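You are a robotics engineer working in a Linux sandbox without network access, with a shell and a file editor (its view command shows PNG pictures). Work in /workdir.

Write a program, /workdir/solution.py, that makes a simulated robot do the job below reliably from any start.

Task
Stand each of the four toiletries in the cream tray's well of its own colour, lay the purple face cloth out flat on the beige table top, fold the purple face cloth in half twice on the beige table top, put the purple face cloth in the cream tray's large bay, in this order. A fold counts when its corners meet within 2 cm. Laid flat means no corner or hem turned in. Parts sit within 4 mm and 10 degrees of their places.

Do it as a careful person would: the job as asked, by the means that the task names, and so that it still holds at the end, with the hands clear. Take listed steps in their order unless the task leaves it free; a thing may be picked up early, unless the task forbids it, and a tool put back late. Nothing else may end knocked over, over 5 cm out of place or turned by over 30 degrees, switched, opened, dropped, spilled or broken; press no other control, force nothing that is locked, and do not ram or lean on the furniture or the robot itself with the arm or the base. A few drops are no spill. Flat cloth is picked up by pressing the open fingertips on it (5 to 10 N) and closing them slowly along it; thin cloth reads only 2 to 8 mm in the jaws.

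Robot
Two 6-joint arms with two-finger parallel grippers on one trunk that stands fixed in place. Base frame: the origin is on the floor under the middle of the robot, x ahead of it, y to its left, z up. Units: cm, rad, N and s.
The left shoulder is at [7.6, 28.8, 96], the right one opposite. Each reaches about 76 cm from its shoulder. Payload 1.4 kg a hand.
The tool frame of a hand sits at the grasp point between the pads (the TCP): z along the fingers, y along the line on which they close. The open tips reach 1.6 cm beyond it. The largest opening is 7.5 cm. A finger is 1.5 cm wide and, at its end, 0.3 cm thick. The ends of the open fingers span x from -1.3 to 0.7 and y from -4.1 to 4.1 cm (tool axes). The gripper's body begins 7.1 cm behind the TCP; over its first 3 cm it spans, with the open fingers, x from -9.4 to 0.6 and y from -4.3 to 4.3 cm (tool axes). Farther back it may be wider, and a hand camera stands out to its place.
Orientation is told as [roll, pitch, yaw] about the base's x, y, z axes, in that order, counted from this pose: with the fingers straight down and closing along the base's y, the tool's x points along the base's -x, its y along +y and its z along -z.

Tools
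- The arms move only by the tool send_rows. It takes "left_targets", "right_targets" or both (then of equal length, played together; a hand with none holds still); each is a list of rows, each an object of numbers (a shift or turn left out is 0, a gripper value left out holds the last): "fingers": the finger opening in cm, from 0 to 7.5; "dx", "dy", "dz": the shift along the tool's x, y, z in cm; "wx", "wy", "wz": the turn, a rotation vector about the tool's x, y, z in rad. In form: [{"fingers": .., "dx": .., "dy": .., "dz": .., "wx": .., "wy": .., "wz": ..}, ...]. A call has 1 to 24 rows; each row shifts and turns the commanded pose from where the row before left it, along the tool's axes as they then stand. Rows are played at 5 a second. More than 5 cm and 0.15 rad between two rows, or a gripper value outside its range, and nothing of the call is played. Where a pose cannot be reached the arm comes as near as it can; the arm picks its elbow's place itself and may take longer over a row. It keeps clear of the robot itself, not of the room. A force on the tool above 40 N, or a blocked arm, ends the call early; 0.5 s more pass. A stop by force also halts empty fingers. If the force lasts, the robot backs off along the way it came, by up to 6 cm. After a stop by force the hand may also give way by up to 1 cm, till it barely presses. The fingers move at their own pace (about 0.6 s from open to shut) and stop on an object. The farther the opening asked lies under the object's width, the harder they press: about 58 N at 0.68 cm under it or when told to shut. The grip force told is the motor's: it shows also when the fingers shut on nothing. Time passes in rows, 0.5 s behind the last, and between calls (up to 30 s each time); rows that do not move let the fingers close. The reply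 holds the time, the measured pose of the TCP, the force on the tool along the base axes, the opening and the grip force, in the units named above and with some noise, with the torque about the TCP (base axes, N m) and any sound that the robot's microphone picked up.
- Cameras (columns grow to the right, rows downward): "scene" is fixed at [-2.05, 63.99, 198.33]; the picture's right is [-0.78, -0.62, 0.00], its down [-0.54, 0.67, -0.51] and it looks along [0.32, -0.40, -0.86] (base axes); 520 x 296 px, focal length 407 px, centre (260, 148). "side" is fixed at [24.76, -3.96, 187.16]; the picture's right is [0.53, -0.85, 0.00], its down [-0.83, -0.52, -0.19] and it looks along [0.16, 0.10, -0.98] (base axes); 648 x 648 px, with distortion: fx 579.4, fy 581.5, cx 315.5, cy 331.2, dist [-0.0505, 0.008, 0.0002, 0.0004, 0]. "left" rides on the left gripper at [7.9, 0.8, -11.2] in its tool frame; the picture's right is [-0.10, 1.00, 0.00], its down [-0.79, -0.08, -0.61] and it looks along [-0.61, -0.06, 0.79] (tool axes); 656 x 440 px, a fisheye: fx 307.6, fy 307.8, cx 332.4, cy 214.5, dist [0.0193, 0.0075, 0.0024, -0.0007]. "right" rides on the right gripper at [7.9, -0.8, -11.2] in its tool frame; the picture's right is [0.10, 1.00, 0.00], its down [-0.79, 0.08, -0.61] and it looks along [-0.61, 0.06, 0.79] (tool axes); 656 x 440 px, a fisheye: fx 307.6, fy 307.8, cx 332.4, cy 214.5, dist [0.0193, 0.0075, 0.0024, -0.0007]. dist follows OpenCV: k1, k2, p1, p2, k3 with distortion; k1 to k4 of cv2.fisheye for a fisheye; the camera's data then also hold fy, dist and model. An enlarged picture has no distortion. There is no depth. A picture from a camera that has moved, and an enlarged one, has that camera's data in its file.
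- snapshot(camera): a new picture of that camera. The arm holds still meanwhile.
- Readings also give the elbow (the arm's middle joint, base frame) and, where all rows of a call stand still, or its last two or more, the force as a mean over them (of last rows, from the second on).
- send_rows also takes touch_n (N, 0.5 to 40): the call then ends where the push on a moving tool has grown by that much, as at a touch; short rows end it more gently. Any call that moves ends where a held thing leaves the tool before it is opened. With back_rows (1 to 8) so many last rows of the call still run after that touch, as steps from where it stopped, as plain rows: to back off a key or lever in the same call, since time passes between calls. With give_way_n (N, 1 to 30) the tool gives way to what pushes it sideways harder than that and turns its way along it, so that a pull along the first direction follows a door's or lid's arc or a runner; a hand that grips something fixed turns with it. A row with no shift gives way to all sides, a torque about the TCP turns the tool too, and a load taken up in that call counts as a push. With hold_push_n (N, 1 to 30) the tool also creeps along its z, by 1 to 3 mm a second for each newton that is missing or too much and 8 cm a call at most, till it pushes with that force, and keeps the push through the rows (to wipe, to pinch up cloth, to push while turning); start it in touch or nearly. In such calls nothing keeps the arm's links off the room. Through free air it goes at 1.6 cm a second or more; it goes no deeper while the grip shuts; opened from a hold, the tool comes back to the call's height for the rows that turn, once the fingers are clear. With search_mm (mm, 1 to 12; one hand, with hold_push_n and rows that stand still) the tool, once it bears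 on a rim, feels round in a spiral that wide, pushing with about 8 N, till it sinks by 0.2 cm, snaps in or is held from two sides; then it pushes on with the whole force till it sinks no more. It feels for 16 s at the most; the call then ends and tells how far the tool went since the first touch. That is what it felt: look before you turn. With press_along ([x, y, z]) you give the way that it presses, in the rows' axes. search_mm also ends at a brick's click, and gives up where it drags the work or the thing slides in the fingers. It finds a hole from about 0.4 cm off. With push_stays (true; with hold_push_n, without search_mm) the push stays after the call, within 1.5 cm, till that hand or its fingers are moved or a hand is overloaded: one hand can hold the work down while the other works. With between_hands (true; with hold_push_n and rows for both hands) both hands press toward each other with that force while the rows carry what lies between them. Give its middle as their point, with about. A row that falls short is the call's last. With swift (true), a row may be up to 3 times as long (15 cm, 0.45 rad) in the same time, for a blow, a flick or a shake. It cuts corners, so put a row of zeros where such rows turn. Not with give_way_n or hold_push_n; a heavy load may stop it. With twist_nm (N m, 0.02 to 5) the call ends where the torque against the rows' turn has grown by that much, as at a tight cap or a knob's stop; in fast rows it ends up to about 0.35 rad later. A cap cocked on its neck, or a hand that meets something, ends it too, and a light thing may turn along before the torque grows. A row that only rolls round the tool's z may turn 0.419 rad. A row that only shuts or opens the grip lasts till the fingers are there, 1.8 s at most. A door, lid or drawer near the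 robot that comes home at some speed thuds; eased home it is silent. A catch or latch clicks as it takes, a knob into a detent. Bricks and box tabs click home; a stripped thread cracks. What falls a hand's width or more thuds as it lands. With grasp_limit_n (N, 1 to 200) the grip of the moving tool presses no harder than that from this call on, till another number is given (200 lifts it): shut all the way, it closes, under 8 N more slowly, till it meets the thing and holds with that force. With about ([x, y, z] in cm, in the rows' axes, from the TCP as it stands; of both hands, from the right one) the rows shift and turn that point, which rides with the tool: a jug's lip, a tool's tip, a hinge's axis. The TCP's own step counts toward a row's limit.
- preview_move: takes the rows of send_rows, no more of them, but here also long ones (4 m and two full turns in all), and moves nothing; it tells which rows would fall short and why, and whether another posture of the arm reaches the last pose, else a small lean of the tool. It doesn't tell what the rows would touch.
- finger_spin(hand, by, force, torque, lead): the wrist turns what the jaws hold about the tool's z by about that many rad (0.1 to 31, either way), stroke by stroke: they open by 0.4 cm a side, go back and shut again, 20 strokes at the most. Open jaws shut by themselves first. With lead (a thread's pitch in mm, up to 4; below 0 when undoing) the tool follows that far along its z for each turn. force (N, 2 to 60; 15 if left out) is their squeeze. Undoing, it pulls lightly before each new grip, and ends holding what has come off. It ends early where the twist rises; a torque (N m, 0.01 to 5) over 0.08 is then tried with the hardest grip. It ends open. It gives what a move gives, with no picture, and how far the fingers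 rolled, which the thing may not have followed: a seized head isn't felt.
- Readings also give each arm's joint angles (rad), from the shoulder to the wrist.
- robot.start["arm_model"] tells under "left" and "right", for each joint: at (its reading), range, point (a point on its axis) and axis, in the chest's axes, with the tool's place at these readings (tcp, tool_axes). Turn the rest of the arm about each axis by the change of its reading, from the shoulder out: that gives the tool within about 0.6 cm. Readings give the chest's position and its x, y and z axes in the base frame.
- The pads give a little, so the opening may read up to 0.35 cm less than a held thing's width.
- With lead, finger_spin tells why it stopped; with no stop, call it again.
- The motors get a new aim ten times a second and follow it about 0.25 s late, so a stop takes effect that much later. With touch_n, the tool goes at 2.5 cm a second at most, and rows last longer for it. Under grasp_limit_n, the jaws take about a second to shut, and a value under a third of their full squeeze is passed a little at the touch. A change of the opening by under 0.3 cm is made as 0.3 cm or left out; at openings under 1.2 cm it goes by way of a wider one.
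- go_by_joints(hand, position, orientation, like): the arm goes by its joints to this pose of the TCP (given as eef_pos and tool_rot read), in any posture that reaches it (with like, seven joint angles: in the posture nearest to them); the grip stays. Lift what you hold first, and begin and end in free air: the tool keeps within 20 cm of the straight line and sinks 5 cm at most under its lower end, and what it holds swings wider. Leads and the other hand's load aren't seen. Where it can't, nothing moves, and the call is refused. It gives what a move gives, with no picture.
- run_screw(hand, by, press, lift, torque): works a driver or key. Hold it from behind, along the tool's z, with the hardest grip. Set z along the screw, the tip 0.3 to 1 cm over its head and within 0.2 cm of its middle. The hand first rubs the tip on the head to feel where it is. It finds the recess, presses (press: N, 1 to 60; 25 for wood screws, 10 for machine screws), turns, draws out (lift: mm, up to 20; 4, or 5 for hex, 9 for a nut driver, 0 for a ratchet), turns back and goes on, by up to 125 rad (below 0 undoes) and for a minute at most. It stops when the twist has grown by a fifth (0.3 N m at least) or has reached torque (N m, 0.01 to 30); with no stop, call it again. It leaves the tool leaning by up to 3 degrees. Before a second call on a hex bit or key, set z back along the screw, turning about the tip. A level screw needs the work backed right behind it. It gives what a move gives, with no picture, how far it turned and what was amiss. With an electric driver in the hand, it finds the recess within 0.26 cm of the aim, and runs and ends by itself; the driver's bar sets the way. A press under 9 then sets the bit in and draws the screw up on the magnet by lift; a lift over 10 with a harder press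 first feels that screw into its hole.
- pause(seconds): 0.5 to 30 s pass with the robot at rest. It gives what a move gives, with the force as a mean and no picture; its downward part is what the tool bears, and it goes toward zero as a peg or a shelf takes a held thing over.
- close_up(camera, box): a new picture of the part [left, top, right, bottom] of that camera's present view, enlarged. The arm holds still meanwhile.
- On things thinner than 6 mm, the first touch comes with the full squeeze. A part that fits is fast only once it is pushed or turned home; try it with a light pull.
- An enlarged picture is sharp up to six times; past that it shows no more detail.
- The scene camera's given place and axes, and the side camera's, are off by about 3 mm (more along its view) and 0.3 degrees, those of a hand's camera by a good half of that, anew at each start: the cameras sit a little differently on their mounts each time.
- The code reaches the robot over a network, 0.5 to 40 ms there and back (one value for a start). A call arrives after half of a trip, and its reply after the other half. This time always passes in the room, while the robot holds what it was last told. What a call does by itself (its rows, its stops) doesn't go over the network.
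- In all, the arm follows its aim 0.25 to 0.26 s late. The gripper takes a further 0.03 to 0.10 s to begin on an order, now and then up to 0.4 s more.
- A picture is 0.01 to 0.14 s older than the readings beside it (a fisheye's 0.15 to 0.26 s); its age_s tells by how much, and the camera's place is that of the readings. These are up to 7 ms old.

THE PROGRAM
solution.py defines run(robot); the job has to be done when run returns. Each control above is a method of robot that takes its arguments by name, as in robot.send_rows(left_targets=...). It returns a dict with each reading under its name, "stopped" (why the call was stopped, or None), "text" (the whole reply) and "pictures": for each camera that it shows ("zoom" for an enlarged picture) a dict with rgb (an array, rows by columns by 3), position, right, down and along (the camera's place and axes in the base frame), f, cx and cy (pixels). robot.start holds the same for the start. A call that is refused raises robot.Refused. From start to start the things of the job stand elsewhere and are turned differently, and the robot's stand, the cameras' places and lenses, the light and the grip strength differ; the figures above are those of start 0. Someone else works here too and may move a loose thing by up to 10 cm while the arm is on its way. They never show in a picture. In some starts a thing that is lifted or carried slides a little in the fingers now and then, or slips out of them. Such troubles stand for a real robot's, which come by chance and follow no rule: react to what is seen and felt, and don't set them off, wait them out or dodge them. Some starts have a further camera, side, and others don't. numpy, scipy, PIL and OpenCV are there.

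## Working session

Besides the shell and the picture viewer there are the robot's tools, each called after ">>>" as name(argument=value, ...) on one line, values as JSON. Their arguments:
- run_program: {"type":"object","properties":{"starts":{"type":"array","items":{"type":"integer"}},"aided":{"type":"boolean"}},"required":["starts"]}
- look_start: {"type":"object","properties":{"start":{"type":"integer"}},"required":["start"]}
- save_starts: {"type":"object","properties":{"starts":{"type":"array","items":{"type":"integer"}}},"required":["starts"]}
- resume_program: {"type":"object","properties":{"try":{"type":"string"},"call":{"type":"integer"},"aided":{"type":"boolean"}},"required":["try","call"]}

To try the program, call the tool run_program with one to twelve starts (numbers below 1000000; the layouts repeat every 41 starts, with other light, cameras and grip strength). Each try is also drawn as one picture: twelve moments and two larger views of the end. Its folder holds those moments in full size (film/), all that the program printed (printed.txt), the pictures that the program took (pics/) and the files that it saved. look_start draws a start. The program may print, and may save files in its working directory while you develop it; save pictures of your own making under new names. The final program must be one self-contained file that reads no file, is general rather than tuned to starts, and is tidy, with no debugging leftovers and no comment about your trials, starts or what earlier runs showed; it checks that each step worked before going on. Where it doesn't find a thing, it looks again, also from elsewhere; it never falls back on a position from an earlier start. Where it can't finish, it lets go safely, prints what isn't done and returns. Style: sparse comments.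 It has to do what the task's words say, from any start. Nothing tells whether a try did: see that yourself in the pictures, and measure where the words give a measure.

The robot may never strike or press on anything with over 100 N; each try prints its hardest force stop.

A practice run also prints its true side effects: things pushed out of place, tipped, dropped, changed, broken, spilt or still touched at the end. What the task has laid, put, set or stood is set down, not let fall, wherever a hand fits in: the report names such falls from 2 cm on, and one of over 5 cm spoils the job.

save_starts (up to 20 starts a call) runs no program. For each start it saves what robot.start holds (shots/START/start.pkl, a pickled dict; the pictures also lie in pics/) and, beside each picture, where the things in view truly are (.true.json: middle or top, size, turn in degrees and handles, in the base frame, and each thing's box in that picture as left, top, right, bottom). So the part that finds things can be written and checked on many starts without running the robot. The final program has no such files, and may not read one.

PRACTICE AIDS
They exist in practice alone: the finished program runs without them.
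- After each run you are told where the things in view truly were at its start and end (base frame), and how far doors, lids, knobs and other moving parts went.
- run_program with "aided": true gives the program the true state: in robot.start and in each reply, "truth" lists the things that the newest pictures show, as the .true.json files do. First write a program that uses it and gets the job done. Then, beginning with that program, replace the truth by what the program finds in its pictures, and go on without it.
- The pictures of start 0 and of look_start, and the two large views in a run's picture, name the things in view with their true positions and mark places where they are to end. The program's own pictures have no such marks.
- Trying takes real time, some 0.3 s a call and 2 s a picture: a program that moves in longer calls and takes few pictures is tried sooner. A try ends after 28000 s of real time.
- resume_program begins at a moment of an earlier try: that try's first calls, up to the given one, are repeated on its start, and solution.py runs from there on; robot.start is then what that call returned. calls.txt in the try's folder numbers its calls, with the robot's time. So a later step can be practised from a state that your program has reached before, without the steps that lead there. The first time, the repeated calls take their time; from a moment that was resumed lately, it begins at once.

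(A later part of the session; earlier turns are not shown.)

```bash
cd /workdir && cat src/i_hands.py src/k_fold.py
```

```text
LEANS = rad(np.arange(-15, 41, 5))
# How far inside a hem the jaws' middle starts and ends, their opening, the hand's roll before and after, and how deep it is aimed.
Scoop = collections.namedtuple('Scoop', 'start end opening rolls depth')


def awkwardness(lean, gap):
    """What it costs a hand on the table top to lean so and to have only this much room."""
    return np.where(gap > 0.1, np.maximum(lean, -3 * lean) + 0.5 / (np.clip(gap, 0.1, 1.5) + 0.3), np.inf)


def aimed(heading, lean, yaw):
    """Fingers leaning toward `heading`, and turned about themselves to face `yaw`."""
    return tool(heading, lean) @ turn(np.asarray(heading - yaw)[..., None] * UP)


def rolled(R, inward, roll):
    """Tool axes tipped so that the fingers point `inward` by this angle."""
    return turn(-roll * lifted(left_of(inward), 0)) @ R


def yielding(arm, xy, depth):
    """How far the soft arm slides outward when it is aimed `depth` under the table top."""
    return 0.022 * depth * (norm(xy - arm.kin.base) - 20) * unit(xy - arm.kin.base)


class ClothHands:
    """Looks at the cloth, pinches it, carries it and lets it go."""
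    OPEN, NARROW, EMPTY = 3.5, 3.2, 0.135
    SCOOPS = {2: Scoop(0.5, 3.0, 5.0, rad([8, 14]), 1.5), 4: Scoop(2.3, 2.3, 7.0, rad([17, 24]), 1.0)}

    def __init__(self, bot):
        self.bot, self.world = bot, bot.world
        self.setbacks, self.dice = 0, np.random.default_rng(0)

    def whim(self, *shape):
        """A random cost that grows with each setback in a row, so that the next try differs."""
        return 0.4 * self.setbacks * self.dice.random(shape)

    def viewpoint(self, arm, centre, aside):
        """(cost, pose) from which this hand's camera takes in the cloth about `centre`."""
        side = np.sign(arm.kin.base[1])
        back, shift, yaw, lean = (a.ravel() for a in np.meshgrid([22, 18, 27, 33], np.array([0, 6, 13, -6]), rad([0, 20, 40, -15]), rad([20, 30])))
        yaw = -side * (yaw + 0.012 * aside)
        R = tool(yaw, lean)
        eye = centre + np.c_[-back, side * (aside + shift)]
        p = lifted(eye, 101.0) - (R @ CAMERA) * [1, 1, 0]
        cost = np.abs(back - 22 - 25 * (lean - 0.35)) / 10 + np.abs(shift) / 10 + np.abs(yaw - bearing(centre - eye) * 0.4) + lean + self.whim(len(lean))
        cost[(arm.room(p, R, self.OPEN, elbow=0.7) < 2) | (norm(p[:, :2] - arm.kin.base) < 17)] = np.inf
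        return cost.min(), (p[cost.argmin()], R[cost.argmin()])

    def observe(self, centre, z):
        """The cloth's whole outline at the height z, looked for about `centre`; None if it is not there."""
        bot, views, target = self.bot, [], centre
        for aside in (17, 22, 13):
            options = {arm: self.viewpoint(arm, target, aside) for arm in bot.arms}
            if max(cost for cost, _ in options.values()) > 2.2:
                arm = min(bot.arms, key=lambda a: norm(target - a.kin.base))
                options = {arm: self.viewpoint(arm, target, 14 - aside)}
                if not np.isfinite(options[arm][0]):
                    options[arm] = 0, bot.lookout(arm, target, ahead=aside)
                bot.make_way(arm, options[arm][1][0])
            bot.go({arm: pose for arm, (_, pose) in options.items()}, fingers=7.5, rest=2)
            views += [bot.look(arm) for arm in options]
            outline = Outline(views, centre, z=z)
            if not outline.found:
                return None
            trace('outline', bot, outline)
            if outline.seen.mean() > 0.93:
                break
            centre = outline.centre
            target = (centre + outline.ring[~outline.seen].mean(0)) / 2
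        return outline

    def pinch_axes(self, arm, xy, yaw=None, low=74.5):
        """(cost, tool axes) for a pinch at `xy` with both fingertips level, facing `yaw` or the reverse if possible."""
        heading = arm.heading(xy)
        wanted = heading if yaw is None else heading + wrap(yaw - heading, np.pi)
        yaws, leans = (a.ravel() for a in np.meshgrid(wanted + rad([0, -12, 12, -25, 25, -45, 45, -70, 70]), LEANS))
        R = tool(yaws, leans)
        gap = np.min([arm.room(*by_tip(lifted(xy, z), R), self.OPEN, elbow=elbow) for z, elbow in ((low, 1.0), (81, 0.8))], 0)
        cost = awkwardness(leans, gap) + np.abs(yaws - wanted) - 0.28
        return cost.min(), R[cost.argmin()]

    def edge_axes(self, arm, spots, opening, roll=0.0, ignore=()):
        """(cost, level tool axes at the first spot) for each of the two ways to close across an edge
        that passes through the spots, [(xy, inward), ...]."""
        turns, leans = np.meshgrid([np.pi / 2, -np.pi / 2], LEANS)
        gap, low = 9.0, 74.5 + opening / 2 * math.sin(roll)
        for xy, inward in spots:
            R = rolled(tool(bearing(inward) + turns, leans), inward, roll)
            for z, elbow in ((low, 1.0), (81, 0.8)):
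                gap = np.minimum(gap, arm.room(*by_tip(lifted(xy, z), R), opening, ignore, elbow))
        yaws = bearing(spots[0][1]) + turns
        cost = awkwardness(leans, gap) + 0.25 * np.abs(wrap(yaws - arm.heading(spots[0][0])))
        return [(cost[k, j], tool(yaws[k, j], leans[k, j])) for j, k in enumerate(cost.argmin(0)) if np.isfinite(cost[k, j])]

    def leans(self, arm, xy, inward, side, stops):
        """What each of the LEANS costs a hand that closes across a hem and passes the stops, (way inward, height, roll, opening)."""
        yaw, gap = bearing(inward) + side * np.pi / 2, np.full(len(LEANS), 9.0)
        for s, z, roll, opening in stops:
            if gap.max() > 0.1:
                pose = by_tip(lifted(xy + s * inward, z), rolled(tool(yaw, LEANS), inward, roll))
                gap = np.minimum(gap, arm.room(*pose, opening, elbow=1.0 if z < 80 else 0.8))
        return awkwardness(LEANS, gap) + 0.15 * abs(wrap(yaw - arm.heading(xy)))

    def peek_pose(self, arm, corner, outward, slant=0.15):
        """(cost, pose) from which the hand's camera sees a corner closely and from outside, `slant` off the vertical."""
        swing, away, lean, z = (a.ravel() for a in np.meshgrid(rad([0, -15, 15, -30, 30, -45, 45, -70, 70]), [3, 0, 6, -2.3], rad([0, 12, 24]), [81.0, 84, 88]))
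        yaw = bearing(-outward) + swing
        p, R = by_tip(lifted(corner - away[:, None] * toward(yaw), z), tool(yaw, lean))
        eye = p + R @ CAMERA - lifted(corner, TABLE_Z + 1)
        cost = np.abs(swing) + 2 * np.abs(np.arctan2(norm(eye[:, :2]), eye[:, 2]) - slant) + (z - 81) / 15 + 0.3 * lean
        cost[arm.room(p, R, 7.5, flying=True) < 1] = np.inf
        return cost.min(), (p[cost.argmin()], R[cost.argmin()])

    def peek(self, corners):
        """Enlarged views of corners, [(xy, outward), ...]."""
        bot, views = self.bot, []
        choices = [min(((*self.peek_pose(arm, *corner), arm) for arm in bot.arms), key=lambda choice: choice[0]) for corner in corners]
        if not all(np.isfinite(cost) for cost, _, _ in choices):
            raise Trouble('a corner cannot be looked at')
        together = len({arm for _, _, arm in choices}) == 2
        if together:
            bot.go({arm: pose for _, pose, arm in choices}, fingers=7.5, rest=2)
        for (xy, outward), (_, pose, arm) in zip(corners, choices):
            if not together:
                bot.make_way(arm, xy)
                bot.go({arm: pose}, fingers=7.5, rest=2)
            views.append(bot.enlarge(arm, lifted(xy - 2 * outward, TABLE_Z + 1), 6.0))
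            trace('peek', bot, views[-1], xy, outward)
        return views

    def apart(self, poses):
        """The clearance between the two hands at these poses."""
        (a, ra), (b, rb) = (arm.balls(arm.kin.inverse(p, R)[0], self.OPEN) for arm, (p, R) in poses.items())
        return (norm(a[:, None] - b) - ra[:, None] - rb).min()

    def hover(self, spots, opening=7.5):
        """Takes the hands over their spots, {arm: (xy, tool axes)}, and gives their views."""
        bot = self.bot
        goals = {arm: by_tip(lifted(xy, 81.0), R) for arm, (xy, R) in spots.items()}
        if len(goals) == 1:
            bot.make_way(*goals.keys(), *(g[0] for g in goals.values()))
        if any(arm.room(*pose, opening) < 0.5 for arm, pose in goals.items()):
            opening = self.OPEN
        bot.go(goals, fingers=opening, rest=2)
        return {arm: bot.look(arm) for arm in goals}

    def close_on(self, spots, opening=OPEN, depth=1.7):
        """Presses the open fingertips on the cloth and shuts them. Gives the hands that caught nothing."""
        bot = self.bot
        bot.play({arm: [by_tip(lifted(xy, 77.0), R)] for arm, (xy, R) in spots.items()}, step=2.5, fingers=opening, rest=1)
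        bot.play({arm: [by_tip(lifted(xy - yielding(arm, xy, max(d, 0)), TABLE_Z - d), R) for d in (-1.2, min(-0.3, depth), depth)]
                  for arm, (xy, R) in spots.items()}, step=1.5, rest=1, press=True)
        bot.grip(spots, 0.0)
        trace('pinch', bot, spots)
        return [arm for arm in spots if arm.opening < self.EMPTY]

    def close_on_top(self, spots, layers, attempt):
        """Like `close_on` for the top layer alone: each try presses a little harder, till the fingers catch something."""
        todo = list(spots)
        for depth in np.arange(0.5 - 0.55 * layers, 1.5, 0.35):
            todo = self.close_on({arm: spots[arm] for arm in todo}, self.NARROW, depth)
            if not todo:
                break
        thick = {arm: spot for arm, spot in spots.items() if arm.opening > 0.58 and attempt < 2}
        if thick:
            self.smooth_out(thick, self.NARROW)
        return todo + list(thick)

    def smooth_out(self, spots, opening):
        """Undoes a pinch: presses the pleat down again and opens the fingers along the cloth."""
        bot = self.bot
        bot.play({arm: [by_tip(lifted(xy - yielding(arm, xy, 1.2), TABLE_Z - 1.2), R)] for arm, (xy, R) in spots.items()}, step=1.5, rest=1, press=True)
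        bot.grip(spots, opening + 0.5)
        bot.rise({arm: arm.pose[0][2] + 2.5 for arm in spots}, step=2.5)

    def pinch(self, corners, inset=2.0, layers=1):
        """Pinches the cloth at its corners, {arm: (corner, tool axes)}. Gives the corners as they were last seen."""
        bot, todo, corners = self.bot, list(corners), dict(corners)
        for attempt in range(4):
            spots = {arm: (corners[arm][0].at + inset * corners[arm][0].inward, corners[arm][1]) for arm in todo}
            if attempt:
                bot.grip(todo, self.OPEN)
                bot.rise({arm: arm.pose[0][2] + 6.5 for arm in todo})
                for arm, (xy, R) in spots.items():
                    spots[arm] = xy, self.along_weave(arm, corners[arm][0], xy, R)
                    bot.play({arm: [by_tip(lifted(xy, 81.0), spots[arm][1])]}, fingers=7.5, rest=2)
            views = {arm: bot.look(arm) for arm in todo} if attempt else self.hover(spots)
            for arm, view in views.items():
                old, R = corners[arm][0], spots[arm][1]
                close = Outline([view], old.at, 16)
                corner = close.nearest(old.at, 3.0) if close.found else None
                trace('close', bot, arm, close, old, corner)
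                if corner is None and not (close.found and norm(close.ring - old.at).min() < 1.5):
                    raise Trouble('the cloth has shifted')
                corners[arm] = corner or old, R
                spots[arm] = corners[arm][0].at + (inset + 0.3 * attempt) * corners[arm][0].inward, R
            todo = self.close_on(spots) if layers == 1 else self.close_on_top(spots, layers, attempt)
            if not todo:
                return {arm: corner for arm, (corner, _) in corners.items()}
        raise Trouble('the fingers catch no cloth')

    def along_weave(self, arm, corner, xy, R):
        """Other axes than R that close along an edge of the corner, as the cloth pleats best that way; R if there are none."""
        other = self.bot.other(arm)
        for edge in sorted(corner.edges, key=lambda edge: abs(abs(wrap(bearing(edge) - facing(R), np.pi)) - 1.0)):
            cost, axes = self.pinch_axes(arm, xy, bearing(edge))
            if np.isfinite(cost) and self.apart({arm: by_tip(lifted(xy, 76), axes), other: other.pose}) > 3:
                return axes
        return R

    def scoop(self, arm, edge, inward, R, layers):
        """Takes hold of all layers at a hem: one finger presses on them while the other comes in along the table top."""
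        bot, (start, end, opening, rolls, depth) = self.bot, self.SCOOPS[layers]
        view = self.hover({arm: (edge + start * inward, rolled(R, inward, rolls[0]))})[arm]
        shift = hem_shift(view, edge, inward)
        if shift is None:
            raise Trouble('the cloth has shifted')

        def pose(width, z):
            roll = math.asin(min(opening * math.sin(rolls[0]) / max(width, 1), math.sin(rolls[1])))
            xy = edge + (shift + end + (start - end) * width / opening) * inward
            return by_tip(lifted(xy - yielding(arm, xy, max(TABLE_Z - z, 0)), z + max(width, 1) / 2 * math.sin(roll)), rolled(R, inward, roll))

        bot.play({arm: [pose(opening, 78.2)]}, step=2.5, fingers=opening, rest=1)
        for z in TABLE_Z - depth * np.array([1, 0.5, 0.1]):
            widths = np.linspace(min(arm.opening, opening), 0, 9)
            down = [pose(widths[0], level) for level in (75.4, 74.4, z)]
            done = (bot.play({arm: down[2 * (arm.tip[2] < 76):]}, step=1.5, rest=1, press=True)
                    and bot.play({arm: [pose(w, z) for w in widths[1:]]}, fingers=widths, rest=3, press=True))
            if done:
                break
        trace('scoop', bot, {arm: (edge + shift * inward, inward, R)})
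        if not done or not 0.3 < arm.opening < 2.5 or (arm.tip[:2] - edge) @ inward < shift + end - 1.6:
            self.slip_out(arm, -2 * inward, opening)
            raise Trouble('the fingers did not get all layers')

    def reaching(self, arm, tip, yaw):
        """The pose with the fingertips at `tip`, facing `yaw`, that leans the least; None if there is none."""
        heading, leans = arm.heading(tip), np.arange(0, 1.0, 0.03)
        p, R = by_tip(tip, aimed(heading, leans, heading + np.clip(wrap(yaw - heading), -1.85, 1.85)))
        q, margin = arm.kin.inverse(p, R)
        good = (margin > 0.16) & (q[:, 2] > (0.95 if tip[2] < 80 else 0.8))
        return (p[good.argmax()], R[good.argmax()]) if good.any() else None

    def carrying(self, arm, tip, yaw):
        """Like `reaching`, but gives up some of the yaw or of the distance where need be."""
        tip, heading = np.asarray(tip, float), arm.heading(tip)
        for short, share in itertools.product(np.arange(0, 7.0), (1, 0.6, 0)):
            pose = self.reaching(arm, tip - lifted(short * toward(heading), 0), heading + share * wrap(yaw - heading))
            if pose:
                return pose
        raise Trouble(f'the {arm.name} hand does not reach that far')

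    def carry(self, ways, step=2.5, rest=0):
        """Moves hands that hold cloth through their poses, {arm: [pose, ...]}."""
        for _ in range(4):
            if self.bot.play(ways, step=step, rest=rest, press=True) or any(arm.opening < self.EMPTY for arm in ways):
                break
            if self.bot.forced:
                raise Trouble(f'stopped with the cloth: {self.bot.stopped}')
            done = min(np.argmin([norm(p - arm.pose[0]) for p, _ in way]) for arm, way in ways.items())
            ways = {arm: way[min(done + ('short' in self.bot.stopped), len(way) - 1):] for arm, way in ways.items()}
        if any(arm.opening < self.EMPTY for arm in ways):
            raise Trouble('the cloth has left the fingers')

    def release(self, arms):
        self.bot.grip(arms, self.OPEN)
        self.bot.rise({arm: arm.pose[0][2] + 7 for arm in arms}, step=2.5)

    def slip_out(self, arm, way, opening):
        """Lets go of a scooped hem, drawing the lower finger from under it."""
        p, R = arm.pose
        share = next((s for s in (1, 0.6, 0.3) if arm.room(p + lifted(s * way, 0), R, opening, elbow=0.6) > 0.2), 0)
        self.bot.move(arm, p + lifted(share * way, 0), fingers=opening, rest=2)
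        self.bot.rise({arm: arm.pose[0][2] + 7}, step=2.5)

    def slide(self, xy, way, top):
        """Presses the open fingertips on a stack of this height and slides it along."""
        bot = self.bot
        cost, R, arm = min(((*self.pinch_axes(arm, xy, bearing(way), top), arm) for arm in bot.arms), key=lambda option: option[0])
        if not np.isfinite(cost):
            raise Trouble('the cloth cannot be reached')
        self.hover({arm: (xy, R)})
        stops = [(xy, top + 1.5), (xy, top - 2.0), (xy + way, top - 2.0)]
        bot.play({arm: [by_tip(lifted(at, z), R) for at, z in stops]}, step=1.0, fingers=self.OPEN, rest=2)
        bot.rise({arm: arm.pose[0][2] + 7}, step=2.5)

    def let_go(self):
        """Lays down whatever a failed step has left in the fingers."""
        arms = [arm for arm in self.bot.arms if arm.opening < 2.0]
        holding = [arm for arm in arms if arm.opening >= self.EMPTY and arm.tip[2] > 79]
        ways = {}
        for arm in holding:
            for z in (76.0, 80.0, 88.0):
                pose = self.reaching(arm, lifted([max(arm.tip[0] - 0.4 * (arm.tip[2] - z), 31), arm.tip[1]], z), facing(arm.pose[1]))
                if pose and arm.room(*pose, self.OPEN) > 0.3:
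                    ways[arm] = [pose]
                    break
        if ways:
            self.bot.play(ways, step=2.5)
        if arms:
            self.release(arms)


def near_and_far(corners):
    """A rectangle's corners as [[near left, near right], [far left, far right]]."""
    pairs = corners[np.argsort(corners[:, 0])].reshape(2, 2, 2)
    return np.array([pair[np.argsort(-pair[:, 1])] for pair in pairs])


class Folder:
    """Folds the flat cloth toward the robot, then sideways, and carries it to the bay."""
    INSET, WIDE = 2.3, 3.75
    # The second fold shortens the outer layer. The first makes up for half of that by pinching askew, which shifts its layers sideways.
    TWIST, OFFSETS = rad([-20, 20]), (-0.7, -0.85)
    HANG = [(-20.5, 91.5), (-19, 89.4), (-12.5, 84.7), (-7, 79.7), (-2, 76.7), (0, 76.0)]
    # The second fold: its radius, its distance from the lower hems when the hems meet, and the fingertips' last height.
    RADIUS, LOWER, LAST = 1.9, 15.3, 76.8
    GRIP, BEFORE = 7.2, 6.0
    ARCH = [(0.05, 77.2), (0.2, 81.5), (0.4, 85), (0.58, 86), (0.78, 84.5), (0.92, 81.5), (1, LAST + 2.5)]
    LIFT = [(0.5, 78), (2, 83), (4, 90)]
    LAY = [(7, 89.4), (6, 84.4), (3, 80), (1, 77.4), (0, 76.2)]

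    def __init__(self, hands):
        self.hands, self.bot, self.world = hands, hands.bot, hands.world

    def first_fold_plan(self, outline, place):
        """({arm: (place to pinch, tool axes)}, the cloth's corners, the fold's last pose, the side to lift next);
        None if the cloth lies unhandily."""
        hands, corners = self.hands, near_and_far(outline.box()[0])
        middles = corners.mean(0)
        ahead, half = -left_of(unit(middles[0] - middles[1])), norm(middles[0] - middles[1]) / 2 - self.INSET
        plans = []
        for x, side in itertools.product((45.5, 44.0, 42.5, 48.0, 50.5), (0, 1)):
            if side == 0 and any(plan[0] < 3 for plan in plans):
                break
            end, closing, options = np.array([x, place[1], 0.0]), bearing(ahead) + self.TWIST[side], []
            for arm, outward in zip(self.bot.arms, (1, -1)):
                xy = middles.mean(0) + outward * half * left_of(ahead) + self.OFFSETS[0] * ahead
                options.append([])
                for face in (1, -1):
                    cost = hands.leans(arm, xy, toward(closing), face, [(0, 74.5, 0, self.WIDE), (0, 81, 0, self.WIDE)])
                    cost += hands.leans(arm, placed(end, [0, outward * half]), toward(end[2]), face, [(s, z, 0, self.WIDE) for s, z in self.HANG[:1] + self.HANG[3::2]])
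                    options[-1] += [(c, xy, tool(closing + face * np.pi / 2, lean)) for c, lean in zip(cost, LEANS) if np.isfinite(c)]
            for pair in sorted(itertools.product(*options), key=lambda pair: pair[0][0] + pair[1][0]):
                spots = {arm: option[1:] for arm, option in zip(self.bot.arms, pair)}
                if hands.apart({arm: by_tip(lifted(xy, 75), R) for arm, (xy, R) in spots.items()}) > 4.0:
                    folded = placed(end, np.array([[-14, 14.7], [-14, -14.7], [1, -14.7], [1, 14.7]]))
                    cost = min((plan[0] for plan in self.second_fold_plans(folded, side)), default=9)
                    plans.append((cost + 0.2 * (pair[0][0] + pair[1][0]), spots, corners, end, side))
                    break
        return min(plans, key=lambda plan: plan[0])[1:] if plans else None

    def pinch_middle(self, spots):
        hands = self.hands
        trace('mid', self.bot, spots)
        empty = hands.close_on(spots, self.WIDE)
        trace('mid', self.bot, spots)
        if empty:
            hands.smooth_out(spots, self.WIDE)
            raise Trouble('the fingers catch no cloth')

    def first_fold(self, spots, corners, end, side):
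        """Lifts the cloth by the middles of two hems, so that it hangs double, and lays it down so."""
        bot, hands = self.bot, self.hands
        ahead, views = unit((corners[1] - corners[0]).sum(0)), hands.hover(spots)
        for k, arm in enumerate(bot.arms):
            (near, far), inward = corners[:, k], (2 * k - 1) * left_of(ahead)
            shifts = [hem_shift(views[arm], xy, way) for xy, way in ((near + 5.5 * inward, ahead), (far + 5.5 * inward, -ahead), ((near + far) / 2, inward))]
            a, b, c = (shift or 0.0 for shift in shifts)
            trace('middle', bot, arm.name, shifts)
            if shifts.count(None) > 1 or abs(a + b) > 1.5:
                raise Trouble('the cloth has shifted')
            spots[arm] = (near + far) / 2 + ((a - b) / 2 + self.OFFSETS[k != side]) * ahead + (c + self.INSET) * inward, spots[arm][1]
        self.pinch_middle(spots)
        trace('tent', bot, spots, corners)
        start = np.r_[(bot.left.tip + bot.right.tip)[:2] / 2, bearing(bot.left.tip - bot.right.tip) - np.pi / 2]
        half = norm(bot.left.tip - bot.right.tip) / 2 + 0.2

        def through(stops):
            return {arm: [by_tip(lifted(placed(pose, [s, outward * half]), z), turn((pose[2] - start[2] - self.TWIST[side]) * UP) @ spots[arm][1])
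                          for pose, s, z in stops] for arm, outward in zip(bot.arms, (1, -1))}

        hands.carry(through([(start, 0, 78), (start, 0, self.HANG[0][1]), (end, *self.HANG[0])]), rest=3)
        trace('hang', bot)
        hands.carry(through([(end, *stop) for stop in self.HANG[1:]]), 2.0, rest=1)
        trace('hang', bot)
        bot.grip(bot.arms, 5.0)
        bot.rise({arm: arm.pose[0][2] + 7 for arm in bot.arms}, step=2.5)

    def second_fold_plans(self, corners, side):
        """(cost, arm, place on the hem to lift, way to the other hem, that hem's corners, tool axes), the best first."""
        hands, plans = self.hands, []
        start, end = near_and_far(corners).transpose(1, 0, 2)[[side, 1 - side]]
        scoop = hands.SCOOPS[2]
        edge, way = start[0] + self.GRIP * unit(start[1] - start[0]), unit((end - start).sum(0))
        for arm in self.bot.arms:
            for cost, R in hands.edge_axes(arm, [(edge + scoop.start * way, way)], scoop.opening, scoop.rolls[0]):
                last = hands.reaching(arm, lifted(end.mean(0) - 3 * way, 76.8), facing(R))
                if last and math.cos(facing(R)) > 0 and arm.room(*last, 6.0) > 0.2:
                    plans.append((cost + math.acos(min(-last[1][2, 2], 1)), arm, edge, way, end, R))
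        stowing = self.stow_plans(np.r_[end, ((start + end) / 2)[::-1]], end[0]) if plans else []
        return sorted([(cost + (0.5 * stowing[0][0] if stowing else 3), *rest) for cost, *rest in plans], key=lambda plan: plan[0])

    def second_fold(self, plan):
        """Carries one short hem over to the other in an arch, and comes again till the fold lies midway."""
        bot, hands = self.bot, self.hands
        _, arm, edge, way, end, R = plan
        bot.make_way(arm, edge, end[0])
        hands.scoop(arm, edge, way, R, 2)
        start, yaw, along = arm.tip[:2], facing(arm.pose[1]), unit(end[1] - end[0])
        goal, arch = end[0] + (self.GRIP - 0.25) * along - self.BEFORE * way, self.ARCH

        def through(stops):
            return {arm: [hands.carrying(arm, lifted(start + t * (goal - start), z), yaw) for t, z in stops]}

        hem = 0.0
        for attempt in range(4):
            hands.carry(through(arch), rest=2)
            seen = hem_and_fold(bot.look(arm), end[0], -way, along, self.RADIUS)
            if seen is None:
                break
            hem = hem if attempt else seen[0]
            excess = np.clip(seen[1] - hem - self.LOWER, -2, ((end[0] - goal) @ way - 3.0) / 1.7)
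            trace('lower', bot, {arm: seen[1] - hem}, {arm: (arm.tip[:2] - end[0]) @ -way}, seen[0])
            if -0.35 < excess < 0.2 or attempt == 3:
                break
            goal = goal + 1.7 * excess * way
            arch = [(0.85, 82), (0.6, 85), *self.ARCH[2:]] if excess < 0 else self.ARCH[-2:]
        hands.carry(through([(1, self.LAST)]), rest=1)
        hands.slip_out(arm, 3 * way, 6.0)

    def stow_plans(self, corners, open_corner):
        """(cost, arm, place on an open hem, inward, tool axes, the same for the bay with the hand's roll there), the best first."""
        hands, kit, plans = self.hands, self.world.pose('kit'), []
        start, finish, opening, rolls, _ = hands.SCOOPS[4]
        k, centre, bay = norm(corners - open_corner).argmin(), corners.mean(0), placed(kit, [BAY_X, 0])
        arms = [arm for arm in self.bot.arms if norm(bay - arm.kin.base) < 62]
        for arm, j, side in itertools.product(arms, (k - 1, (k + 1) % 4), (1, -1)):
            along = unit(corners[j] - corners[k])
            edge = corners[k] + 6.5 * along
            inward = left_of(along) * np.sign(left_of(along) @ (centre - edge))
            stops = [(start, z, rolls[0], opening) for z in (75.5, 81)] + [(finish + s, z, rolls[1], 1) for s, z in self.LIFT]
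            taking = hands.leans(arm, edge, inward, side, stops)
            for quarter, roll in itertools.product((1, -1), rad([30, 20, 10])) if np.isfinite(taking).any() else ():
                body = toward(kit[2] + quarter * np.pi / 2)
                end = bay - 1.3 * body - (centre - edge) @ left_of(inward) * left_of(body)
                laying = hands.leans(arm, end, body, side, [(s, z, roll, 3) for s, z in self.LAY[::2] + [(-6, 76.6), (-6, 81)]])
                cost = taking[:, None] + laying + np.abs(LEANS[:, None] - LEANS) + 3 * (rad(30) - roll) + 0.5 * (abs(inward[0]) < 0.7)
                if np.isfinite(cost.min()):
                    R, bay_R = (tool(bearing(way) + side * np.pi / 2, LEANS[i]) for way, i in zip((inward, body), divmod(cost.argmin(), len(LEANS))))
                    plans.append((cost.min(), arm, edge, inward, R, end, body, rolled(bay_R, body, roll)))
        return sorted(plans, key=lambda plan: plan[0])

    def stow(self, plan):
        """Carries the stack by an open hem, lays it out along the bay and strokes that hem flat."""
        bot, hands, kit = self.bot, self.hands, self.world.pose('kit')
        _, arm, edge, inward, R, end, body, bay_R = plan

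        def along(xy, way, axes, stops):
            return [by_tip(lifted(xy + s * way, z), axes) for s, z in stops]

        bot.make_way(arm, edge, end)
        hands.scoop(arm, edge, inward, R, 4)
        lift = along(arm.tip[:2], inward, rolled(R, inward, hands.SCOOPS[4].rolls[1]), self.LIFT)
        up, down = (arm.column(arm.kin.inverse(*pose)[0], np.array([95, 98, 101])) for pose in (lift[-1], *along(end, body, bay_R, self.LAY[:1])))
        over = np.linspace(up[-1], down[-1], 12)
        hands.carry({arm: lift + list(zip(*arm.kin.forward(np.r_[up[:-1], over])[:2]))}, 3.0, 2)
        bot.look(arm)
        moved = self.world.pose('kit')
        shift, turned = placed(moved, within(kit, end)) - end, wrap(moved[2] - kit[2])
        end, body, bay_R = end + shift, toward(bearing(body) + turned), turn(turned * UP) @ bay_R
        down = [(p + lifted(shift, 0), axes) for p, axes in zip(*arm.kin.forward(down[::-1])[:2])]
        hands.carry({arm: down + along(end, body, bay_R, self.LAY)}, 2.0, 1)
        trace('laid', bot, {arm: end})
        hands.slip_out(arm, -3 * body, 5.0)
```

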